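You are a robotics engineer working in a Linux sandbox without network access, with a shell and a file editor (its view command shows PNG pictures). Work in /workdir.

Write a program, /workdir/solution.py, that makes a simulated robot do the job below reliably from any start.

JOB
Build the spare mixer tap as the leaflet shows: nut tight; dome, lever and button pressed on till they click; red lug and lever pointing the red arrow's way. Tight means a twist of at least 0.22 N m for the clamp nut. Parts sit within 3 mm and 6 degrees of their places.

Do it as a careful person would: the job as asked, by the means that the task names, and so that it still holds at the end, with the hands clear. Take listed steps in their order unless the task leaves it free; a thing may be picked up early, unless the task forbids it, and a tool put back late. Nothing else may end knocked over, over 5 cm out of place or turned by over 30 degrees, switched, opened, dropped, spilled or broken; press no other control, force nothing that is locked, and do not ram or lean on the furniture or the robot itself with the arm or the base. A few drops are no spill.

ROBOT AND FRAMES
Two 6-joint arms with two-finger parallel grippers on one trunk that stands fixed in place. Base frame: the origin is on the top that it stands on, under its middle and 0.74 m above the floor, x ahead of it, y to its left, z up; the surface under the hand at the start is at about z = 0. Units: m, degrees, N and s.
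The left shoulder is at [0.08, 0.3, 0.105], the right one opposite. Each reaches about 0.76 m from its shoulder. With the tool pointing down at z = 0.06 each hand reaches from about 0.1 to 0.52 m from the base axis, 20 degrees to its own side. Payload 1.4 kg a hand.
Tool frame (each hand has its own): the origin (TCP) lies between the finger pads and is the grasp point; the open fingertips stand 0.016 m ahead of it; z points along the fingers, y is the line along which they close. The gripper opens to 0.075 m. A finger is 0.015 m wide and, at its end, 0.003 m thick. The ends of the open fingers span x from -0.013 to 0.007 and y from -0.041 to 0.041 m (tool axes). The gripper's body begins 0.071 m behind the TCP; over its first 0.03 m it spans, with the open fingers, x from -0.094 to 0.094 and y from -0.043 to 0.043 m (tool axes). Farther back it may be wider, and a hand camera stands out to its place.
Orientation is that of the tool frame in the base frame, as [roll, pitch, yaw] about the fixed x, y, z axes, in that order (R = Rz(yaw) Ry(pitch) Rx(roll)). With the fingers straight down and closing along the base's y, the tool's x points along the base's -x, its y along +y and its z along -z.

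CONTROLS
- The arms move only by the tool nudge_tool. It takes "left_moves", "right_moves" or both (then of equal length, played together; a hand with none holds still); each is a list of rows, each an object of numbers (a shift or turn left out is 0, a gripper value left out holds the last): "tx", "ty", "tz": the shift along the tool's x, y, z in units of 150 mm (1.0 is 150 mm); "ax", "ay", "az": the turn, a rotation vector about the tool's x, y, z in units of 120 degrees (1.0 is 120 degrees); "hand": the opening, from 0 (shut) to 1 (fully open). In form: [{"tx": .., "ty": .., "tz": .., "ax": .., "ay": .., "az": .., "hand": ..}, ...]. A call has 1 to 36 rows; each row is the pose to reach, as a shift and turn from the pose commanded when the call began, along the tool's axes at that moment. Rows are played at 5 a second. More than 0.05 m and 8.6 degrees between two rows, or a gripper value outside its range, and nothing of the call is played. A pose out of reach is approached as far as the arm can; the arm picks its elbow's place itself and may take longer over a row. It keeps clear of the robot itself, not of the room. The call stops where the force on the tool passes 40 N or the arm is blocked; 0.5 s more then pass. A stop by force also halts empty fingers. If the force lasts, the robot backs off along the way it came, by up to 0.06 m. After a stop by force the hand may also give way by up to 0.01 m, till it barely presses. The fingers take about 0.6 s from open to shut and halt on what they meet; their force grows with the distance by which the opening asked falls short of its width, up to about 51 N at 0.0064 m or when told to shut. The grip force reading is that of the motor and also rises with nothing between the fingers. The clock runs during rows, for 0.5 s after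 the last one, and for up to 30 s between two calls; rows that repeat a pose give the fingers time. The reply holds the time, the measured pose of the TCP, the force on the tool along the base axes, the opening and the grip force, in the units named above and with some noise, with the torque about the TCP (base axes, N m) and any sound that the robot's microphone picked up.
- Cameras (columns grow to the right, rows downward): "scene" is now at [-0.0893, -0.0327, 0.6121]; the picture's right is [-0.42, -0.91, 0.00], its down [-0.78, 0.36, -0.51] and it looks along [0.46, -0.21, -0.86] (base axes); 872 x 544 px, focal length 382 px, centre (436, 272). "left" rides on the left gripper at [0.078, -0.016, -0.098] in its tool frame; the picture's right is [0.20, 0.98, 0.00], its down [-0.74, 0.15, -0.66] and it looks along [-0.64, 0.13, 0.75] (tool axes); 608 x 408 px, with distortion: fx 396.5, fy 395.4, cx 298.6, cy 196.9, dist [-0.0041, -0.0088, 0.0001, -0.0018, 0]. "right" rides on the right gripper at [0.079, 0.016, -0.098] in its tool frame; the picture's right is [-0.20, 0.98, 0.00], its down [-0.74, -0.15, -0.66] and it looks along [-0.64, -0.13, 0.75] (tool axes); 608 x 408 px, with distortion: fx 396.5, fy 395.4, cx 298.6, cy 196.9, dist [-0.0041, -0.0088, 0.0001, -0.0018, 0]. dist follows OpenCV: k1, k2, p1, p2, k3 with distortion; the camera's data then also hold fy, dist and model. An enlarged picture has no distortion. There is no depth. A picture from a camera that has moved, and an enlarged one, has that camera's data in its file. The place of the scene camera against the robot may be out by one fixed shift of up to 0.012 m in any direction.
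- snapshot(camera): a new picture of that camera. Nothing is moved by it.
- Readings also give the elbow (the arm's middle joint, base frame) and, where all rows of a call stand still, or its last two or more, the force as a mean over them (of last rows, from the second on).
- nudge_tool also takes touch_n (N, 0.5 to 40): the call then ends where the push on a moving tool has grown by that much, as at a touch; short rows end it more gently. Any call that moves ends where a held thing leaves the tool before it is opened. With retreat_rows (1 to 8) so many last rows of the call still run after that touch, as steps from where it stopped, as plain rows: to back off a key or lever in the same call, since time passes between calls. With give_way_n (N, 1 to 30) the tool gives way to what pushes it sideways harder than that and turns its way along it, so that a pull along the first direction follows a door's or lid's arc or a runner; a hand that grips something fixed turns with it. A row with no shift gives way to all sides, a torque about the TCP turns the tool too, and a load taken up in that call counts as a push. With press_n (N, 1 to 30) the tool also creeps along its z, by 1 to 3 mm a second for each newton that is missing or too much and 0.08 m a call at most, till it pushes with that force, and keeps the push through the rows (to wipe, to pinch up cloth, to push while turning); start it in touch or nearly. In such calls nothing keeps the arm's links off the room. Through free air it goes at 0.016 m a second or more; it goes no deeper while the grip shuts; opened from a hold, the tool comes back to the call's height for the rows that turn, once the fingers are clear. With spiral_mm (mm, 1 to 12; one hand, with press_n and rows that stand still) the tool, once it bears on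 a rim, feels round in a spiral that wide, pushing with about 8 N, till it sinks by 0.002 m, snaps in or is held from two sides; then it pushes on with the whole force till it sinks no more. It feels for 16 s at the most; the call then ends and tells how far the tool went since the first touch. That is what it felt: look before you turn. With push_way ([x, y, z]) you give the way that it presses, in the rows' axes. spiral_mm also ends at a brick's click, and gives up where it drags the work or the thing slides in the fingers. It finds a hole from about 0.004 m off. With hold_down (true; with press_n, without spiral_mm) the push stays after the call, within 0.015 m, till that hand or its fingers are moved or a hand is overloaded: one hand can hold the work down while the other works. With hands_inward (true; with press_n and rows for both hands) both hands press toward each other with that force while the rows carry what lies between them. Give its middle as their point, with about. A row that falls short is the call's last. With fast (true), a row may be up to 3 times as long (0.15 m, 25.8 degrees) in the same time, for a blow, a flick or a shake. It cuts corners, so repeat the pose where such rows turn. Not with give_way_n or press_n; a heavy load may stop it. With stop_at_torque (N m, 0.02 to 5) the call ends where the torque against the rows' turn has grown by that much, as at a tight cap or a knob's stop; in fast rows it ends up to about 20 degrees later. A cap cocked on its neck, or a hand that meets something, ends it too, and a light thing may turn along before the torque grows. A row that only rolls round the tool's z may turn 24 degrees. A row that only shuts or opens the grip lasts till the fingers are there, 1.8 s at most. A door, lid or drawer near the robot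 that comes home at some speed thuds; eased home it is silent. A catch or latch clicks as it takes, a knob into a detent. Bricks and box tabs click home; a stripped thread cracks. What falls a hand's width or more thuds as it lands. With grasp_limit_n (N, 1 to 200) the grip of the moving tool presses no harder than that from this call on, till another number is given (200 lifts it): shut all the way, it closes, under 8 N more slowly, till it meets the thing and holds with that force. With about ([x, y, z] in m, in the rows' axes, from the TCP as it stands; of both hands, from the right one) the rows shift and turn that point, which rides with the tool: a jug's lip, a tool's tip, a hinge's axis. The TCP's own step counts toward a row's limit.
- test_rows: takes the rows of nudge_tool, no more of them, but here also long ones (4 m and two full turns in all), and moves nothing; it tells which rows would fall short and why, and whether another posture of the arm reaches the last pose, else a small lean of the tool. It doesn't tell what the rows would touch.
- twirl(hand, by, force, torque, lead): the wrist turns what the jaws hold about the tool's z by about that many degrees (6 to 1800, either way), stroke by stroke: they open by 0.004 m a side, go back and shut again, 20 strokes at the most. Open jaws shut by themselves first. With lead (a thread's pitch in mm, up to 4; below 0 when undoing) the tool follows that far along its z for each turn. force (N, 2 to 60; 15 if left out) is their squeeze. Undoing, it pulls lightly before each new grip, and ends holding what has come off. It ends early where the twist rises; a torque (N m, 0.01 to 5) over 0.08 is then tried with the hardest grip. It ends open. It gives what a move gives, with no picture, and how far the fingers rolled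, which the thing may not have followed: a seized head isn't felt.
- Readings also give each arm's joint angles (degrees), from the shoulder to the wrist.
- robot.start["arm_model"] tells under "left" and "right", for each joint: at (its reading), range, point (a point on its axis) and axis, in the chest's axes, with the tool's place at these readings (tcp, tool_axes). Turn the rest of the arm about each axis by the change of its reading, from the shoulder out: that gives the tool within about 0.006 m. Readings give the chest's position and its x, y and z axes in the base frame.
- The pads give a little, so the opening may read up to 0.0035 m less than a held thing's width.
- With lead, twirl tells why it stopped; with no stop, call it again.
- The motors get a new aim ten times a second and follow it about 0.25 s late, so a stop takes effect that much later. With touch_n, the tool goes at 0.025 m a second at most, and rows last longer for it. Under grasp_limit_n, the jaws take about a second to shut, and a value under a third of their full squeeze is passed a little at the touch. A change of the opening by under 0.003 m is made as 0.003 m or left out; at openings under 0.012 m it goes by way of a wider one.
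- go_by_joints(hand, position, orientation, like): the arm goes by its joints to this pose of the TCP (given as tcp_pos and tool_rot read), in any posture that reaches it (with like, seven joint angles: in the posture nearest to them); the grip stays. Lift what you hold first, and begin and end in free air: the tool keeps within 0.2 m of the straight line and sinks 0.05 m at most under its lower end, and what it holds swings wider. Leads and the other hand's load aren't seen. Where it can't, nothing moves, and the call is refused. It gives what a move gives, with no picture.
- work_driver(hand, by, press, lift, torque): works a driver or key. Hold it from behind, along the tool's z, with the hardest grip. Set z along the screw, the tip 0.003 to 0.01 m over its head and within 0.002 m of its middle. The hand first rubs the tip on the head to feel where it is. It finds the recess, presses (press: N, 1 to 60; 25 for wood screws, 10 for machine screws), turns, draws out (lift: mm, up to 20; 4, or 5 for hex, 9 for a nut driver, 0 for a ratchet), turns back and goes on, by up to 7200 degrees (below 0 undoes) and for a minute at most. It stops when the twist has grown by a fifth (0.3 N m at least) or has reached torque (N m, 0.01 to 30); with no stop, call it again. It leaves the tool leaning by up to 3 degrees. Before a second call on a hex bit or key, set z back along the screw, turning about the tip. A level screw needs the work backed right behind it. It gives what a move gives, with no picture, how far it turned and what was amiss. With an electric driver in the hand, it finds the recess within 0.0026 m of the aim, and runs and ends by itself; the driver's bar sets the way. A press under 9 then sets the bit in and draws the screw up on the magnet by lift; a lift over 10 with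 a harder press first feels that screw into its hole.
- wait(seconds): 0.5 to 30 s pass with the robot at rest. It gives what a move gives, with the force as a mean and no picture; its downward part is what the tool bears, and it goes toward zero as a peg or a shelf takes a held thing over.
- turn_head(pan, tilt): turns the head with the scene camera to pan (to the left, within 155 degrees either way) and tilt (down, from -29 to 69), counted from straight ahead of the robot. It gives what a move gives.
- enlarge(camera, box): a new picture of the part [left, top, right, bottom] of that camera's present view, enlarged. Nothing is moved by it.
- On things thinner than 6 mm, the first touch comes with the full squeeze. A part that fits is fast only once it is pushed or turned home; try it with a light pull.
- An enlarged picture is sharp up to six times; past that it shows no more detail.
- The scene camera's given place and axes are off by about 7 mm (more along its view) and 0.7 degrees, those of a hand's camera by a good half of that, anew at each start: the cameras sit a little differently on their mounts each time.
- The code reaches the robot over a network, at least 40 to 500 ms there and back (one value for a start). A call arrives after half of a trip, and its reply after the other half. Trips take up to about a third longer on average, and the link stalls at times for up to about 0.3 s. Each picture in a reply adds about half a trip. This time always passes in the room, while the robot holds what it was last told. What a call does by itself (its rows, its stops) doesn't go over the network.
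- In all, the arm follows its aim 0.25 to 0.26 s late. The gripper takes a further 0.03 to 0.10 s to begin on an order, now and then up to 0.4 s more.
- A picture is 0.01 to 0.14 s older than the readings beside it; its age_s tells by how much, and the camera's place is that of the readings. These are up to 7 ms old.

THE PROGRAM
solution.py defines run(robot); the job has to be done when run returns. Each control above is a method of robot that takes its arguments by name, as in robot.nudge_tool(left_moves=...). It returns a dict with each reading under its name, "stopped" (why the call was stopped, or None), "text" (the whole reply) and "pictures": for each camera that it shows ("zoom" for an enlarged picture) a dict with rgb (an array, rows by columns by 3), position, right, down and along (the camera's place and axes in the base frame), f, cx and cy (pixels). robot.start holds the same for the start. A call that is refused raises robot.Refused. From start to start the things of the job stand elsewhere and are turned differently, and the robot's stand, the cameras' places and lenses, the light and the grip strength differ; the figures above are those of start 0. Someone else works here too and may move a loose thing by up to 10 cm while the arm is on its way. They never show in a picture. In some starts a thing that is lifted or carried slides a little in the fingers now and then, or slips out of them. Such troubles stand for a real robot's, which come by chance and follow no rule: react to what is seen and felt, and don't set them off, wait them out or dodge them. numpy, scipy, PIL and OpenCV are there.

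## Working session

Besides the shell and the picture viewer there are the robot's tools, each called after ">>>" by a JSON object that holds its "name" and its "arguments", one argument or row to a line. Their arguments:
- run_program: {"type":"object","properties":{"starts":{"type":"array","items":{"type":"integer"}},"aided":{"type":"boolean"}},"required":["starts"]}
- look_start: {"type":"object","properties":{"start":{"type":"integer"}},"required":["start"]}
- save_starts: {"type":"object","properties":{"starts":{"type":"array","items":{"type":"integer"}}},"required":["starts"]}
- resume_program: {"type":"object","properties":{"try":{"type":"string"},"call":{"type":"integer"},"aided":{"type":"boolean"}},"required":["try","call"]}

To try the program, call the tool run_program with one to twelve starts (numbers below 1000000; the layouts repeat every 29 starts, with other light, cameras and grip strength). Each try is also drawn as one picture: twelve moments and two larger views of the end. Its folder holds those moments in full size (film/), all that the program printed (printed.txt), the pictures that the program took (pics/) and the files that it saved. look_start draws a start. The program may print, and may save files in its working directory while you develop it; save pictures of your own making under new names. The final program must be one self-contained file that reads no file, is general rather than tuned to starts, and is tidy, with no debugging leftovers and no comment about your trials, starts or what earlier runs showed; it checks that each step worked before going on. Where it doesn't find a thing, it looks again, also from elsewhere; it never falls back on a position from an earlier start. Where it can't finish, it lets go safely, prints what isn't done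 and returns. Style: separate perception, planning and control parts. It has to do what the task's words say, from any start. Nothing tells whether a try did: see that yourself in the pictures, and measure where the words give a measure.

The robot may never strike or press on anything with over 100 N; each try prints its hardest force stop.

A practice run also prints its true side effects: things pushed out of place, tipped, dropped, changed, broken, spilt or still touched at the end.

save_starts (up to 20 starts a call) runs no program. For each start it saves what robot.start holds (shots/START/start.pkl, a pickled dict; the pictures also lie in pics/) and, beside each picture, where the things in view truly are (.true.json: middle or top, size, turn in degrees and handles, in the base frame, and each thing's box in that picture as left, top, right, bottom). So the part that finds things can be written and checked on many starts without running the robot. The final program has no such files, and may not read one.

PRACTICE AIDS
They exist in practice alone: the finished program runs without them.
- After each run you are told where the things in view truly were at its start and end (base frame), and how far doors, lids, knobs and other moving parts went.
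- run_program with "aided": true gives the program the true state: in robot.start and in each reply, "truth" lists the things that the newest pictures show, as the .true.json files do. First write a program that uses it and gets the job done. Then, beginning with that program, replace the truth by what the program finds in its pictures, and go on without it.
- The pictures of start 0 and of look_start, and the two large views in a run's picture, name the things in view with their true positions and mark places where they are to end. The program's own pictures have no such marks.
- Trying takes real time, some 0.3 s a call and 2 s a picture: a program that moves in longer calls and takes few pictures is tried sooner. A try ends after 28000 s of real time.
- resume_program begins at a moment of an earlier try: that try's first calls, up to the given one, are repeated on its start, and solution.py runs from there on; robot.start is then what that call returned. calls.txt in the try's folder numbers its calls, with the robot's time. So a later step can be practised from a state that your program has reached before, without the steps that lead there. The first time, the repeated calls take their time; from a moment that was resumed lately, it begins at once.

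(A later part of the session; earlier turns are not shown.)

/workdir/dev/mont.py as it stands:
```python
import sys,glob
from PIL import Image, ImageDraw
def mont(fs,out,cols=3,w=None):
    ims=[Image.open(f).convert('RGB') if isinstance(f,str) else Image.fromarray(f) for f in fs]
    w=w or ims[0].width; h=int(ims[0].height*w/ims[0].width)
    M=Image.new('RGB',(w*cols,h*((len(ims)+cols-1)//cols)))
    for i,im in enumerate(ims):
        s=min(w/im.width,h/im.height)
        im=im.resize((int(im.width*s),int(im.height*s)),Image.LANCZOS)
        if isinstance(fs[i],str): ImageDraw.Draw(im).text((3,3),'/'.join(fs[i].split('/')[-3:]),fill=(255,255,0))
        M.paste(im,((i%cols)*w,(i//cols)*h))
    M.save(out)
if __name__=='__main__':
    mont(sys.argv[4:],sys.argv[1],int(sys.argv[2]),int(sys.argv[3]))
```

```bash
cd /workdir; sed -n 1,420p src/f_planning.py
```

```text
# ======================================================================================
# PLANNING: the room and the free paths through it
# ======================================================================================

FAR = 0.05
TRUNK_FOOT = disc(58, 0, 70)
ROBOT_SOLIDS = [TRUNK_FOOT, rod((0, 50), (-130, 560), 30), disc(110, 520, 700, x=-110)]
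ARM_FOOT = [disc(55, -105, 40), block(-38, 38, -102, 102, -105, -95)]
BARRED = [TRUNK_FOOT, rod((-15, 50), (-170, 560), 39)] + [
    solid for base in ARM_BASES.values() for solid in placed([block(-37, 37, -112, 112, -105, -42)], base)]
SCENE_EYE = np.array([-0.09, -0.02, 0.61])
FOLDED = np.array([0, -30, 15, 70, 0, 0]) * DEG
PARKED = {"left": np.array([20, -40, 14, 15, 0, 0]) * DEG, "right": np.array([-20, -40, 14, 15, 0, 0]) * DEG}
BULK_BALLS = np.r_[BALL_FINGER == 0, np.ones(len(LINK_BALLS), bool)]
FINGERTIP_BALLS = ~BULK_BALLS & np.r_[HAND_BALLS[:, 2] > -0.01, np.zeros(len(LINK_BALLS), bool)]


def other_side(side):
    return "left" if side == "right" else "right"


def distance(solids, points, radii=0.0):
    """Gap between each ball and the nearest solid, FAR at the most."""
    flat = points.reshape(-1, 3).astype(np.float32)
    reach = FAR + np.max(radii)
    gaps = np.full(len(flat), reach, np.float32)
    if not len(flat):
        return gaps.reshape(points.shape[:-1])
    columns, low, high = flat.T.copy(), flat.min(0), flat.max(0)
    for T, half, rounding in solids:
        middle, size = T[:3, 3], np.abs(T[:3, :3]) @ half + reach
        if (middle + size < low).any() or (middle - size > high).any():
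            continue
        near = np.flatnonzero(np.abs(columns[2] - middle[2]) < size[2])
        for axis in (1, 0):
            near = near[np.abs(columns[axis, near] - middle[axis]) < size[axis]]
        x, y, z = (np.abs((flat[near] - middle) @ T[:3, :3]) - (half - (rounding, rounding, 0))).T
        side = np.hypot(np.maximum(x, 0), np.maximum(y, 0)) + np.minimum(np.maximum(x, y), 0) - rounding
        gap = np.hypot(np.maximum(side, 0), np.maximum(z, 0)) + np.minimum(np.maximum(side, z), 0)
        gaps[near] = np.minimum(gaps[near], gap)
    return np.minimum(gaps.reshape(points.shape[:-1]) - radii, FAR)


def barred_gaps(side, q, opening, other_arm=()):
    """Gap of each ball to where the robot's controller, which goes by its readings, does not let it come: near
    the trunk, the arms' feet, the arm's own upper link and the other arm."""
    (T, points, _), centres, hand = forward(q), ball_centres(q, opening), slice(len(HAND_BALLS))
    centres[..., CAMERA_BALLS, :] = carried(T, np.array([(75, 19 if side == "right" else -19, -133)]) * MM)
    gaps = distance([*BARRED, *other_arm], apply(ARM_BASES[side], centres), BALL_RADII)
    way, reach = np.diff(points[..., :2, :], axis=-2) / UPPER_ARM, centres[..., hand, :] - points[..., :1, :]
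    aside = reach - way * np.clip((reach * way).sum(-1, keepdims=True), 0, UPPER_ARM)
    gaps[..., hand] = np.minimum(gaps[..., hand], np.linalg.norm(aside, axis=-1) - BALL_RADII[hand] - 0.05)
    return gaps


def ball_solids(centres):
    """Solids for an arm whose balls stand at these centres."""
    chosen = np.r_[0, np.flatnonzero(BALL_FINGER < 0)[0], np.flatnonzero(BALL_RADII > 0.02)]
    return [(pose(centre), np.full(3, r), r) for centre, r in zip(centres[chosen], np.maximum(BALL_RADII[chosen], 0.04))]


class Thing:
    """A shape at a pose; fitted once it is part of the tap, lost when it has been missed there."""

    def __init__(self, shape, T, fitted=False):
        self.shape, self.T, self.fitted, self.lost = shape, T, fitted, False

    def solids(self):
        return placed(self.shape.solids, self.T)

    def middle(self):
        return apply(self.T, self.shape.middle)


class Room:
    """What is known to stand on the table, the mat's borders and what lies beyond them, and the arms."""

    def __init__(self):
        self.things, self.walls, self.arms = [], [], {}
        self.board = self.mat = None

    def set_mat(self, borders):
        """A wall stands along the mat's far side, and other people's things lie beyond its ends."""
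        self.mat, widths = borders, -borders[:, 2] - np.roll(borders[:, 2], 2)
        far = np.argmin(widths + 0.01 * borders[:, 2])
        self.walls = [solid for k, room, height in ((far, 0, 900), ((far + 1) % 4, 150, 180), (far - 1, 150, 180))
                      for solid in placed([block(room, room + 300, -1200, 1200, 0, height)],
                                          turn_z(math.atan2(borders[k, 1], borders[k, 0])) @ shift(x=-borders[k, 2]))]

    def mat_cells(self):
        """Points all over the mat that are within reach and not under a thing."""
        cells = lattice(np.arange(-0.1, 0.8, 0.025), np.arange(-0.9, 0.9, 0.025), 0.006)
        reach = np.min([np.linalg.norm(cells - arm.base[:3, 3], axis=1) for arm in self.arms.values()], axis=0)
        return cells[(cells[:, :2] @ self.mat[:, :2].T + self.mat[:, 2] < -0.02).all(1) & (reach < 0.66)
                     & (distance(self.solids() + self.arm_feet(), cells) > 0.008)]

    def arm_feet(self):
        return [solid for arm in self.arms.values() for solid in placed(ARM_FOOT, arm.base)]

    def all(self, shape, fitted=False):
        return [thing for thing in self.things if thing.shape is shape and thing.fitted == fitted]

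    def solids(self, without=(), fitted=True):
        return ROBOT_SOLIDS + self.walls + [solid for thing in self.things if thing not in without
                                            and (fitted or not thing.fitted) for solid in thing.solids()]

    def supports(self, but=None):
        """The flat solids on which a part may lie."""
        counts = {BOARD: 1, STAND: 1, REST: 3, GASKET: 1, PLATE: 1}
        return [solid for thing in self.things if thing is not but for solid in thing.solids()[:counts.get(thing.shape, 0)]]

    def arm_solids(self, side, q):
        return ball_solids(self.arms[side].balls(q, FULL_OPENING)) + placed(ARM_FOOT, self.arms[side].base)

    def space(self, side, without=(), other=None):
        """The free space of one arm, with the other one parked or at the given joints."""
        idle = other_side(side)
        others = self.arm_solids(idle, PARKED[idle] if other is None else other)
        as_read = [] if other is None else ball_solids(apply(ARM_BASES[idle], ball_centres(other, FULL_OPENING)))
        return Space(self.arms[side], self.solids(without) + others, self.solids(without, fitted=False) + others, as_read)

    def tap_mesh(self, without=()):
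        """The board with all that is fitted on it, in the board's frame."""
        return sum((thing.shape.mesh.at(inv(self.board.T) @ thing.T) for thing in self.things
                    if thing.fitted and thing is not self.board and thing not in without), BOARD.mesh)

    def seat(self, thing, height):
        """Notes a part as fitted at that height on the tap; the spout hangs a little in its bearing."""
        yaw = yaw_of(inv(self.board.T) @ thing.T) if thing.shape is SPOUT else 0.0
        thing.T = self.board.T @ shift(z=height) @ turn_z(yaw) @ turn_y(1.1 * DEG * (thing.shape is SPOUT))
        thing.fitted = True

    def move_board(self, T):
        change = T @ inv(self.board.T)
        for thing in self.things:
            if thing.fitted:
                thing.T = change @ thing.T

    def on_tap(self, T):
        return norm(T[:2, 3] - self.board.T[:2, 3]) < 0.012 and T[2, 3] > 0.03 and tilt_of(T) < 25 * DEG

    def on_peg(self, thing):
        return thing.shape is SPOUT and tilt_of(thing.T) < 8 * DEG and not self.on_tap(thing.T)

    def lift(self, thing):
        """How far a thing has to be raised straight up before it is free."""
        if self.on_tap(thing.T):
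            top = max(other.T[2, 3] + other.shape.top for other in self.things
                      if other.fitted and other.shape is not SPOUT)
            return max(0.01, top + 0.008 - thing.T[2, 3])
        return 0.08 if self.on_peg(thing) else 0.025


def apart(a, b):
    """Lengths of the moves from each of some sets of joints to each of some others."""
    return np.linalg.norm((np.array(a)[:, None] - np.array(b)) * (1.3, 1.3, 1, 0.7, 0.7, 0.5), axis=2)


def joined(corners):
    """A dense path of joints through these corner points."""
    return np.vstack([np.linspace(a, b, 25) for a, b in zip(corners, corners[1:])])


def passable(a, b, free):
    q = np.linspace(a, b, 3 + int(np.abs(a - b).max() / 0.02))
    return free(q).all()


def grow_together(start, goal, free):
    """Grows a tree of free moves from each end till they meet; gives the way through them, or None."""
    chance, trees, count = np.random.default_rng(0), ([[start]], [[goal]]), 24
    for round_ in range(50):
        own, other = trees[round_ % 2], trees[1 - round_ % 2]
        tips = np.array([chain[-1] for chain in own])
        share = np.clip(chance.uniform(-0.5, 1.5, (count, 1)), 0, 1)
        aims = np.where(chance.random((count, 1)) < 0.6, start + share * (goal - start), chance.choice(tips, count))
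        aims += min(0.6, 0.2 + 0.03 * round_) * (chance.normal(size=(count, 6)) * (0.6, 1, 1, 0.8, 0.5, 0.7)
                                                 - (0, 0.6, 0.2, 0.2, 0, 0))
        nearest = apart(aims, tips).argmin(1)
        steps = aims - tips[nearest]
        steps /= np.maximum(1, np.abs(steps).max(1, keepdims=True) / 0.4)
        ways = tips[nearest, None] + np.linspace(0.05, 1, 20)[:, None] * steps[:, None]
        passed = np.cumprod(free(ways.reshape(-1, 6)).reshape(count, -1), axis=1).sum(1)
        grown = [own[k] + [way[n - 1 if n == len(way) else 2 * n // 3]] for k, way, n in zip(nearest, ways, passed) if n > 3]
        own += grown
        if grown:
            lengths = apart([chain[-1] for chain in grown], [chain[-1] for chain in other])
            for k in chance.permutation(len(grown))[:6]:
                way = grown[k] + other[lengths[k].argmin()][::-1]
                if passable(grown[k][-1], way[len(grown[k])], free):
                    return way[::-1] if round_ % 2 else way
    return None


def shortened(corners, free):
    """The same way with its detours cut off."""
    for _ in range(3):
        if len(corners) == 2:
            break
        points = [a + share * (b - a) for a, b in zip(corners, corners[1:]) for share in (0, 0.5)] + [corners[-1]]
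        corners, k = [points[0]], 0
        while k < len(points) - 1:
            k = next((n for n in range(len(points) - 1, k + 2 - k % 2, -1) if passable(points[k], points[n], free)),
                     k + 2 - k % 2)
            corners.append(points[k])
    return corners


class Space:
    """Collision tests for one arm."""

    def __init__(self, arm, solids, loose=(), barred=()):
        self.arm, self.loose, self.barred = arm, loose, barred
        self.solids = solids + placed([block(-38, 38, -102, 102, -105, -98)], arm.base)
        self.column = placed([disc(46, -105, 50)], arm.base)

    def gaps(self, q, opening):
        """Gap of each ball of hand and links to the room, the table and the robot itself."""
        centres, hand = self.arm.balls(q, opening), slice(len(HAND_BALLS))
        gaps = np.min([distance(self.solids, centres, BALL_RADII), centres[..., 2] - BALL_RADII,
                       barred_gaps(self.arm.side, q, opening, self.barred)], axis=0)
        gaps[..., hand] = np.minimum(gaps[..., hand], distance(self.column, centres[..., hand, :], BALL_RADII[hand]))
        return gaps

    def load_gap(self, T, shape, solids=None):
        """Least gap of a shape at these poses."""
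        return distance((self.solids if solids is None else solids) + self.column, carried(T, shape.skin)).min(-1)

    def crowding(self, q, opening, give):
        """Cost of standing at these joints: nothing in free air, infinite within a margin of a collision; give is
        taken off that margin."""
        gaps = self.gaps(q, opening) + give
        cost = (np.clip(1 - gaps / np.where(FINGERTIP_BALLS, 0.005, 0.014), 0, 1) ** 2 *
                np.where(FINGERTIP_BALLS, 0.25, 1.5)).sum(-1)
        cost += 6 * np.clip(1 - gaps[..., BULK_BALLS].min(-1) / 0.007, 0, 1) ** 2
        return np.where((gaps > np.where(FINGERTIP_BALLS, -0.0012, 0.002)).all(-1), cost, np.inf)

    def sight_gap(self, q, point, eye=SCENE_EYE):
        """How near the arm, save for its fingertips, comes to the line from an eye to a point."""
        centres, way = self.arm.balls(q, 0.03)[..., ~FINGERTIP_BALLS, :] - point, unit(eye - point)[..., None, :]
        along = np.maximum((centres * way).sum(-1, keepdims=True), 0)
        return (np.linalg.norm(centres - along * way, axis=-1) - BALL_RADII[~FINGERTIP_BALLS]).min(-1)

    def clearance(self, q, opening, load):
        gap = self.gaps(q, opening).min(-1)
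        if load is not None:
            shape, held = load
            T = self.arm.tool(q) @ held
            gap = np.minimum(gap, np.minimum(self.load_gap(T, shape), carried(T, shape.skin)[..., 2].min(-1)))
        return gap

    def path(self, start, goal, opening, load=None, margin=0.022):
        """Corner points of a free way between two sets of joints, or None."""
        ends = np.array([start, goal])
        end_gaps, end_points = self.clearance(ends, opening, load), self.arm.tool(ends)[:, :3, 3]
        least = min(0, self.arm.margin(ends).min()) - 1e-6

        def free(q):
            away = np.linalg.norm(self.arm.tool(q)[:, None, :3, 3] - end_points, axis=2)
            needed = np.minimum(margin, (0.7 * np.maximum(end_gaps, 0) + np.minimum(end_gaps, 0) + 0.2 * away).min(1))
            return (self.clearance(q, opening, load) >= needed - 0.0005) & (self.arm.margin(q) >= least)

        corners = [start, goal] if passable(start, goal, free) else grow_together(start, goal, free)
        if corners is None:
            return self.path(start, goal, opening, load, margin / 2) if margin > 0.008 else None
        return shortened(corners, free)

    def posture_cost(self, stations, least=2 * DEG, give=0.0):
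        """Cost of tool poses that follow each other: stations are (stack of poses, openings or None)."""
        joints = [self.arm.joints(T) for T, _ in stations]
        margin = np.min([self.arm.margin(q) for q in joints], axis=0)
        cost = np.where(margin > least, 3 * np.clip(1 - margin / (10 * DEG), 0, 1) ** 2, np.inf)
        cost += 0.3 * np.nan_to_num(joints[0][..., 5] / 2) ** 2
        for q, (_, opening) in zip(joints, stations):
            if opening is not None:
                alive = np.isfinite(cost)
                cost[alive] += self.crowding(q[alive], np.broadcast_to(opening, cost.shape)[alive], give) / 2
        return cost


def viewpoints(space, mark, near, far, margin, seed, leans=(-0.3, 0.8)):
    """Sets of joints, in free air, at which the hand's camera sees a point from a distance in that range."""
    arm, chance, count = space.arm, np.random.default_rng(seed), 6000
    toward = mark - arm.base[:3, 3]
    R = (turns(2, math.atan2(toward[1], toward[0]) + chance.uniform(-1.3, 1.3, count))
         @ turns(1, -chance.uniform(*leans, count)) @ np.diag([-1.0, 1, -1]) @ turns(2, chance.normal(0, 0.3, count)))
    rays = unit(np.c_[chance.uniform(-0.3, 0.3, count), chance.uniform(-0.35, 0.0, count), np.ones(count)])
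    T = np.tile(np.eye(4), (count, 1, 1))
    T[:, :3, :3] = R
    T[:, :3, 3] = mark - np.einsum("nij,nj->ni", R, apply(arm.mount, rays * chance.uniform(near, far, (count, 1))))
    q = arm.joints(T)
    q = q[arm.margin(q) > 4 * DEG][:600]
    heights = arm.balls(q, FULL_OPENING)[..., 2] - BALL_RADII
    return q[(space.gaps(q, FULL_OPENING).min(1) > margin) & (heights.min(1) > 0.075)]


def behind_fingers(arm, q, points):
    """For each set of joints, which of the points the open fingers hide from the hand's camera."""
    local = carried(np.linalg.inv(arm.tool(q)), points)
    return fingers_at(FULL_OPENING).hides(arm.mount[:3, 3], local.reshape(-1, 3)).reshape(len(q), -1)


def witness_view(space, start, working, q_working, point, eye):
    """Joints from which the idle arm's camera sees a point of the tap past the working arm, and across the line
    from another eye; None if there are none."""
    q = np.vstack([viewpoints(space, point, 0.22, 0.5, 0.035, seed) for seed in range(2)])
    if not len(q):
        return None
    eyes = (space.arm.tool(q) @ space.arm.mount)[:, :3, 3]
    ways, far = unit(eyes - point), np.linalg.norm(eyes - point, axis=1)
    rays = point + np.linspace(0.04, 0.3, 14)[:, None, None] * ways
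    gap = np.minimum(working.sight_gap(q_working, point, eyes), distance(working.solids[:-1], rays[:9]).min(0))
    hidden = behind_fingers(space.arm, q, point + 0.01 * UP + np.vstack([0.018 * CORNERS, 0.035 * CORNERS]))
    cost = (8 * hidden.mean(1) + 6 * np.clip(1 - gap / 0.025, 0, 2) + 5 * (ways @ unit(eye - point)) ** 2 + 3 * far
            + 2 * ways[:, 2] ** 2 + 0.4 * np.abs(q - start).max(1) + 3 * (space.sight_gap(q, point) < 0.04))
    return q[cost.argmin()]


def next_search_view(space, cells, weights, seed):
    """Joints from which the hand's camera sees most of these weighted points, and the worth of that view. A slanting
    look is worth little, as the mat glares in it."""
    arm, chance, best = space.arm, np.random.default_rng(seed), (0.0, None)
    odds = weights / (0.1 + np.linalg.norm(cells - arm.base[:3, 3], axis=1)) ** 3
    q = np.vstack([viewpoints(space, cells[k], 0.2, 0.42, 0.02, seed + k, (-0.8, 0.5))[:25]
                   for k in chance.choice(len(cells), 8, p=odds / odds.sum())])
    for joints, camera in zip(q, arm.tool(q) @ arm.mount):
        seen = apply(inv(camera), cells)
        x, y = seen[:, :2].T / np.maximum(seen[:, 2], 1e-3)
        shown = np.flatnonzero((np.abs(x) < 0.6) & (y > -0.36) & (y < 0.05) & (np.linalg.norm(seen, axis=1) < 0.55))
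        ways = camera[:3, 3] - cells[shown]
        rays = cells[shown] + 0.004 * UP + np.linspace(0, 0.75, 12)[:, None, None] * ways
        worth = weights[shown] * np.clip((unit(ways)[:, 2] - 0.5) / 0.35, 0.05, 1)
        gain = worth[distance(space.solids + space.column, rays).min(0) > 0.003].sum() if len(shown) else 0.0
        best = max(best, (gain, joints), key=lambda entry: entry[0])
    return best


def next_board_view(space, board, start, seed):
    """Joints from which a view of the board tells most about the arm, for little travel."""
    arm, mark = space.arm, (board.T @ POST_MARK)[:3, 3]
    q = viewpoints(space, mark, 0.17, 0.3, 0.045 if len(arm.sightings) < 2 else 0.025, seed)
    if not len(q):
        raise Trouble("the board cannot be seen from anywhere")
    rim = apply(board.T, BOARD.skin[np.abs(BOARD.skin[:, 2] - DECK * MM) < 1e-4])
    seen = carried(np.linalg.inv(arm.tool(q) @ arm.mount), rim)
    share = (np.abs(seen[..., :2]) < seen[..., 2:] * (0.72, 0.48)).all(-1).mean(1)
    known = arm.sensitivity(np.array([s[0] for s in arm.sightings]).reshape(-1, 6), mark).reshape(-1, len(arm.x))
    J = arm.sensitivity(q, mark)
    gain = np.linalg.slogdet(np.eye(len(arm.x)) + known.T @ known + J.transpose(0, 2, 1) @ J)[1]
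    return q[np.argmax(gain - 0.8 * np.abs(q - start).max(1) + 12 * np.minimum(share, 0.75))]


# ======================================================================================
# PLANNING: the leaflet's steps, and the grasps with which each part gets home
# ======================================================================================

BACK_OFF = 0.045
HOVER = 0.007
PRESS_FORCES = (9, 14, 18, 22, 26, 30, 34)
MOST_LAG = 0.11
LEANS = np.arange(-30, 46, 5) * DEG
HEADINGS, ACROSS = np.arange(0, 360, 10) * DEG, (90 * DEG, 270 * DEG)


def opened(width):
    return np.minimum(width + 0.016, FULL_OPENING)


def pinch(heading, lean, lowest, level, behind=0.0):
    """Tool pose whose fingers reach down to the height lowest and cross the part's axis at the height level,
    or as far behind it as given (millimetres)."""
    tip = lowest + 5.7 * abs(math.sin(lean))
    ahead = (level - tip) * math.tan(lean) - behind
    return turn_z(heading) @ shift(ahead * MM, 0, tip * MM) @ tool_axes(0, lean) @ pose(-FINGERTIP)


def lean_cost(lean):
    return ((lean - 12 * DEG) / (25 * DEG)) ** 2 * 0.7


class Grasps:
    """Tool poses in a part's frame, from rows of (pose, width in millimetres, cost, family, fit for fitting).

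    Grasps of one family differ only by the part's own symmetry.
    """

    def __init__(self, shape, rows):
        T, width, cost, family, fits = (np.array(column) for column in zip(*rows))
        width, keep = width * MM, np.ones(len(T), bool)
        for opening, back, least in ((width + 0.002, 0, -0.0007), (opened(width), 0, 0.002),
                                     (opened(width), BACK_OFF / 2, 0.002), (opened(width), BACK_OFF, 0.002)):
            gaps = distance(shape.solids, hand_ball_centres(T @ shift(z=-back), opening), HAND_BALLS[:, 3])
            keep &= (gaps > np.where(BALL_FINGER != 0, least, 0.006)).all(1)
        self.T, self.width, self.cost, self.fits = T[keep], width[keep], cost[keep], fits[keep]
        self.family = np.unique(family[keep], return_inverse=True)[1]
        self.first = np.unique(self.family, return_index=True)[1]


def round_grasps(width, depths, level, symmetric=True, fits=True):
    """Grasps from all sides that reach down to the first depth, or to the second at least where a far leaning hand
    would touch the mat."""
    rows = []
    for i, lean in enumerate(np.arange(-40, 56, 5) * DEG):
        heights = hand_ball_centres(pinch(0, lean, depths[0], level), 0.05)[:, 2] - HAND_BALLS[:, 3]
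        rise = max(0.0, 3 - heights[~FINGERTIP_BALLS[:len(heights)]].min() / MM)
        if depths[0] + rise <= depths[1]:
            rows += [(pinch(heading, lean, depths[0] + rise, max(level, depths[0] + rise + 5)), width,
                      lean_cost(lean) + 0.3 * rise, 100 * i + (0 if symmetric else k), fits)
                     for k, heading in enumerate(HEADINGS)]
    return rows


def plate_grasps(width, depths):
    """Grasps across a long plate, from (lowest, cost) pairs; far from its hole it can only be moved."""
    choices = [(lean, behind, *depth) for lean in LEANS for behind in (-92, -70, -45, -20, 0, 20, 35, 55, 75, 95)
               for depth in depths]
    return [(pinch(heading, lean, lowest, 6, behind), width, lean_cost(lean) + abs(behind) / 40 + cost, k, abs(behind) < 40)
            for k, (lean, behind, lowest, cost) in enumerate(choices) for heading in ACROSS]
```

```bash
cd /workdir; sed -n 60,160p src/c_vision.py; cat dev/lib.py | head -70
```

```text
        nx, ny = normals[:, 0, None, None], normals[:, 1, None, None]
        across = np.linalg.norm(sx * nx + sy * ny, axis=2)
        along = np.linalg.norm(sx * ny - sy * nx, axis=2)[:, 1:-1]
        before, here, after = across[:, :-2], across[:, 1:-1], across[:, 2:]
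        peak = (here >= before) & (here > after)
        offsets = steps[1:-1] + np.where(peak, 0.5 * (before - after) / np.minimum(before - 2 * here + after, -1e-6), 0)
        clear = np.maximum(here - 1.5 * along - grain, 0)
        return offsets, peak * clear / (clear + 4 * grain)


class Trace:
    """Points on the visible outline of a mesh at pose T (camera frame), evenly spaced in the picture."""

    def __init__(self, view, mesh, T, blockers=(), count=260):
        eye = inv(T)[:3, 3]
        pairs = mesh.outline(eye)
        ends = apply(T, mesh.vertices[pairs])
        ahead = (ends[:, :, 2] > 0.02).any(1)
        pairs, ends = pairs[ahead], ends[ahead]
        depth = np.maximum(ends[:, :, 2].mean(1), 0.05)
        span = np.linalg.norm(np.cross(ends[:, 1] - ends[:, 0], unit(ends.mean(1))), axis=1) / depth * view.focal[0]
        total = np.r_[0, np.cumsum(span)]
        spacing = min(max(total[-1] / (1.6 * count), 1.5), 9.0)
        marks = np.arange(spacing / 2, total[-1], spacing)
        k = np.searchsorted(total, marks) - 1
        self.pairs, self.share = pairs[k], ((marks - total[k]) / span[k])[:, None]
        points = apply(T, self.points(mesh))
        keep = view.inside(view.pixels(points)) & (points[:, 2] > 0.02)
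        for other, where in ((mesh, T), *blockers):
            back = inv(where)
            if keep.any():
                keep[keep] = ~other.hides(back[:3, 3], apply(back, points[keep]))
        self.pairs, self.share, points = self.pairs[keep], self.share[keep], points[keep]
        self.uv = view.pixels(points)
        run = unit(mesh.vertices[self.pairs[:, 1]] - mesh.vertices[self.pairs[:, 0]]) @ T[:3, :3].T
        tangents = unit(view.pixels(points + 1e-4 * run) - self.uv)
        self.normals = np.c_[-tangents[:, 1], tangents[:, 0]]
        self.spacing = spacing

    def points(self, mesh):
        return mesh.vertices[self.pairs[:, 0]] * (1 - self.share) + mesh.vertices[self.pairs[:, 1]] * self.share


class Fit:
    """Adjusts parameters until the outlines of meshes lie on the edges in pictures.

    scene(x) gives (view, mesh, pose in the camera's frame) for each thing to be matched; spread is how far
    each parameter is expected to lie from zero; blockers are (mesh, pose) that only hide things, by view if
    there are several.
    """

    def __init__(self, scene, spread, blockers=(), start=None):
        self.scene, self.spread, self.blockers = scene, np.array(spread, float), blockers
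        self.x = np.zeros(len(spread)) if start is None else np.array(start, float)
        self.information = np.diag(self.spread ** -2)
        self.support, self.supports, self.count = 0.0, [], 0
        self.traces, self.hits = [], []

    def coverage(self):
        """Length and share of the first outline that was found, where lines that fall together count once."""
        if not self.count:
            return 0.0, 0.0
        cell = max(4.0, self.traces[0].spacing)
        hit, whole = (len(np.unique(uv // cell, axis=0)) for uv in (self.traces[0].uv[self.hits[0]], self.traces[0].uv))
        return hit * cell, hit / whole

    def merit(self):
        return math.prod(self.coverage()) * self.support

    def _linearise(self):
        things = self.scene(self.x)
        traces = [Trace(view, mesh, T, self.blockers[view] if isinstance(self.blockers, dict) else self.blockers)
                  for view, mesh, T in things]
        columns = []
        for step in np.eye(len(self.x)) * 1e-5:
            columns.append(np.vstack([view.pixels(apply(T, trace.points(mesh))) - trace.uv
                                      for (view, mesh, T), trace in zip(self.scene(self.x + step), traces)]) / 1e-5)
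        return things, traces, np.stack(columns, -1)

    def slide(self, reach):
        """Finds the shift in the (one) picture that best lays the outlines on its edges, and takes it up."""
        things, traces, motion = self._linearise()
        if len(motion) < 12:
            return self
        gx, gy, grain = things[0][0].slopes()
        scale = max(1, int(reach / 22))
        size = np.sqrt((gx ** 2 + gy ** 2).sum(2))
        weight = 1 / (size + 5 * grain) ** 2
        field = np.dstack([((gx ** 2 - gy ** 2).sum(2)) * weight, 2 * (gx * gy).sum(2) * weight])
        field = cv2.GaussianBlur(field, (0, 0), 0.8 + 0.7 * scale)[::scale, ::scale]
        r = int(reach / scale) + 1
        field = np.pad(field, ((r, r + 1), (r, r + 1), (0, 0)))
        uv = np.round(np.vstack([t.uv for t in traces]) / scale).astype(int)
        nx, ny = np.vstack([t.normals for t in traces]).T
        score = np.zeros((2 * r + 1, 2 * r + 1), np.float32)
        for (u, v), way in zip(uv, np.c_[nx * nx - ny * ny, 2 * nx * ny].astype(np.float32)):
            score += field[v:v + 2 * r + 1, u:u + 2 * r + 1] @ way
        rows, cols = np.mgrid[-r:r + 1, -r:r + 1]
        best = np.unravel_index(np.argmax(score * (1 - 0.15 * (rows ** 2 + cols ** 2) / r ** 2)), score.shape)
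        J = motion.reshape(-1, len(self.x))
        wanted = np.tile([cols[best] * scale, rows[best] * scale], len(uv))
import glob,json,pickle,sys,time,os
for _f in sorted(glob.glob('/workdir/src/[a-y]_*.py')):
    exec(compile(open(_f).read(),_f,'exec'))
from PIL import Image
from mont import mont
np.set_printoptions(precision=4,suppress=True,linewidth=170)
def load(png):
    j=json.load(open(png[:-4]+'.json'));j['rgb']=np.array(Image.open(png).convert('RGB'));return View(j)
def draw(view,things,scale=1,blockers=(),crop=False,img=None):
    im=cv2.resize(view.rgb,None,fx=scale,fy=scale,interpolation=cv2.INTER_CUBIC) if img is None else img
    allp=[]
    for m,T in things:
        t=Trace(view,m,T,[(a,b) for a,b in things if a is not m]+list(blockers))
        if not len(t.uv):continue
        o,s=view.edges_across(t.uv,t.normals,2);hit=((abs(o)<1.2)&(s>.2)).any(1)
        for p,h in zip(t.uv,hit):
            q=(p+.5)*scale-.5;allp.append(q)
            cv2.circle(im,(int(round(q[0]*8)),int(round(q[1]*8))),8,(0,255,255) if h else (255,0,255),-1,cv2.LINE_AA,3)
    if crop and allp:
        a=np.maximum(np.min(allp,0)-25,0).astype(int);b=(np.max(allp,0)+25).astype(int);im=im[a[1]:b[1],a[0]:b[0]]
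    return np.ascontiguousarray(im)
def bundle(items,build,p0,ps,widths=(4,3,2,1.4,1,.7,.7),pose_s=[.01]*3+[.05]*3,verbose=True,count=500):
    """items: list of dict(view,T,blockers); fits the shape parameters and every pose"""
    p=np.array(p0,float);p0=p.copy();ps=np.array(ps,float);n=len(p)
    for w in widths:
        D=[];cache={}
        for it in items:
            key=it.get('op');bb=build if key is None else build(key)
            if key not in cache:
                m=bb(p);cache[key]=m,[bb(p+np.eye(n)[i]*1e-2) if ps[i]>0 else m for i in range(n)]
            m,ms=cache[key]
            v,T=it['view'],it['T'];t=Trace(v,m,T,it.get('blockers',()),count)
            if len(t.uv)<10: D.append(None);continue
            P=t.points(m)
            Jp=np.stack([((v.pixels(apply(moved(T,s),P))-t.uv)*t.normals).sum(1)/1e-5 for s in np.eye(6)*1e-5],1)
            Js=np.stack([((v.pixels(apply(T,t.points(mm)))-t.uv)*t.normals).sum(1)/1e-2 for mm in ms],1)
            o,s=v.edges_across(t.uv,t.normals,int(3*w+2));D.append([Jp,Js,o,s,np.zeros(6)])
        dp=np.zeros(n);Pp=np.diag(np.maximum(ps,1e-6)**-2.)
        for k in range(6):
            sig=max(.6,w*(1-.08*k));H=Pp.copy();g=-Pp@(p+dp-p0);keep=[]
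            for d,it in zip(D,items):
                if d is None:keep.append(None);continue
                Jp,Js,o,s,dx=d;miss=o-(Jp@dx+Js@dp)[:,None];od=s*np.exp(-.5*(miss/sig)**2);tr=od/(od.sum(1,keepdims=True)+.12)
                W=tr.sum(1)/sig**2/4;r=(tr*miss).sum(1)/sig**2/4
                PP=np.diag(np.array(it.get('s',pose_s))**-2.)
                A=np.linalg.inv(Jp.T@(Jp*W[:,None])+PP);Bm=Jp.T@(Js*W[:,None]);gp=Jp.T@r-PP@dx
                H+=Js.T@(Js*W[:,None])-Bm.T@A@Bm;g+=Js.T@r-Bm.T@A@gp;keep.append((A,Bm,gp))
                it['support']=float(((abs(miss)<1.2)&(s>.2)).any(1).mean())
            st=np.linalg.solve(H,g);dp+=st
            for d,kp in zip(D,keep):
                if d is not None:d[4]+=kp[0]@(kp[2]-kp[1]@st)
        p+=dp
        for d,it in zip(D,items):
            if d is not None:it['T']=moved(it['T'],d[4])
    if verbose:print('p',p.round(2),'\n sd',np.sqrt(np.diag(np.linalg.inv(H))).round(2),'\n support',np.round([it.get('support',0) for it in items],2))
    return p
def tool_of(r,side): return pose(r[side+'_tcp_pos'],Rotation.from_euler('xyz',r[side+'_tool_rot'],degrees=True).as_matrix())
def things(r):
    t=r['truth'];return t['things'] if isinstance(t,dict) else t
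def rectify(view,T,x0,x1,y0,y1,px=4,grid=10,gain=1):
    """picture warped onto the plane z=0 of pose T (camera frame), mm ranges; x right, y up"""
    xs=np.arange(x0,x1,1/px);ys=np.arange(y1,y0,-1/px);X,Y=np.meshgrid(xs,ys)
    uv=view.pixels(apply(T,np.stack([X,Y,0*X],-1)*MM)).astype(np.float32)
    im=cv2.remap(view.rgb,uv,None,cv2.INTER_CUBIC)
    if gain!=1: im=(255*(im/255.)**(1/gain)).astype(np.uint8)
    o=im.copy()
    for g in range(int(np.ceil(x0/grid))*grid,int(x1),grid):
        cv2.line(o,(int((g-x0)*px),0),(int((g-x0)*px),im.shape[0]),(255,0,0) if g==0 else (0,255,255),1)
    for g in range(int(np.ceil(y0/grid))*grid,int(y1),grid):
        cv2.line(o,(0,int((y1-g)*px)),(im.shape[1],int((y1-g)*px)),(255,0,0) if g==0 else (0,255,255),1)
```

```bash
cd /workdir; sed -n 160,196p src/c_vision.py; grep -n "^def locate" -A16 src/e_locating.py | head -30
```

```text
        wanted = np.tile([cols[best] * scale, rows[best] * scale], len(uv))
        self.x += np.linalg.solve(J.T @ J / len(J) + np.diag(self.spread ** -2), J.T @ wanted / len(J))
        return self

    def settle(self, reach=6.0, finest=0.7):
        """Draws the outlines onto the nearest edges, first loosely and then tightly."""
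        prior = np.diag(self.spread ** -2)
        width = reach / 2
        while True:
            things, traces, motion = self._linearise()
            if len(motion) < 12:
                self.support, self.supports, self.count = 0.0, [0.0] * len(things), 0
                return self
            J = np.einsum("nk,nkp->np", np.vstack([t.normals for t in traces]), motion)
            found = [view.edges_across(t.uv, t.normals, int(3 * width + 2)) for (view, _, _), t in zip(things, traces)
                     if len(t.uv)]
            offsets, strength = (np.vstack(f) for f in zip(*found))
            step = np.zeros(len(self.x))
            for sigma in np.maximum(width * np.array([1, 1, 0.85, 0.7, 0.6, 0.5]), finest):
                miss = offsets - (J @ step)[:, None]
                odds = strength * np.exp(-0.5 * (miss / sigma) ** 2)
                trust = odds / (odds.sum(1, keepdims=True) + 0.12)
                weight = trust.sum(1) / (sigma ** 2 * 12)
                self.information = J.T @ (J * weight[:, None]) + prior
                pull = J.T @ ((trust * miss).sum(1) / (sigma ** 2 * 12)) - prior @ (self.x + step)
                step += np.linalg.solve(self.information, pull)
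            self.x += step
            if width <= 1.5 * finest:
                break
            width *= 0.55
        miss = np.abs(offsets - (J @ step)[:, None])
        hit = ((miss < 1.8 * finest) & (strength > 0.2)).any(1)
        parts = np.split(hit, np.cumsum([len(t.uv) for t in traces])[:-1])
        self.support, self.count = float(hit.mean()), int(hit.sum())
        self.supports = [float(p.mean()) if len(p) else 0.0 for p in parts]
        self.traces, self.hits = traces, parts
        return self
41:def locate(view, mesh, T, spread, blockers, reach, turns_=(0,)):
42-    """Pose of a thing that lies within about reach of T, and the fit; turns_ are yaws to start from."""
43-    back = inv(view.T)
44-    pixels = reach * view.focal[0] / norm(T[:3, 3] - view.T[:3, 3])
45-
46-    def scene(x):
47-        return [(view, mesh, back @ moved(T, x))]
48-
49-    fit = best_of(Fit(scene, spread, blockers, start=[0, 0, 0, 0, 0, yaw]).slide(pixels).settle(max(6, pixels / 4))
50-                  for yaw in turns_)
51-    return moved(T, fit.x), fit
52-
53-
54-def surroundings(T, shape, reach):
55-    """Points that span the part of a thing near its axis, and some room round it."""
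56-    near = shape.skin[np.linalg.norm(shape.skin[:, :2], axis=1) < 0.075]
57-    return (apply(T, near)[:, None] + np.vstack([np.eye(3), -np.eye(3)]) * reach).reshape(-1, 3)
--
78:def locate_held(sight, shape, held, reach):
79-    """Pose in the tool's frame of a part between the fingers, and the fit."""
80-    pixels = reach * sight.view.focal[0] / norm(sight.tool[:3, 3])
81-    spread = [0.003, 0.002, 0.003, 0.06, 0.12, 0.06] if shape is SPOUT else [reach / 2, 0.0005, reach / 2, 0.02, 0.12, 0.03]
82-
83-    def fit_from(swing):
84-        return Fit(lambda x: [(sight.view, shape.mesh, sight.tool @ slid(held, x))], spread, sight.blockers,
85-                   [0, 0, 0, 0, swing, 0]).slide(pixels).settle(max(6, pixels / 2))
86-
87-    fit = fit_from(0)
88-    if fit.support < 0.85:
89-        swings = (-0.2, -0.12, -0.06, 0.06, 0.12, 0.2) + ((-0.4, -0.3, 0.3, 0.4) if fit.support < 0.6 else ())
```

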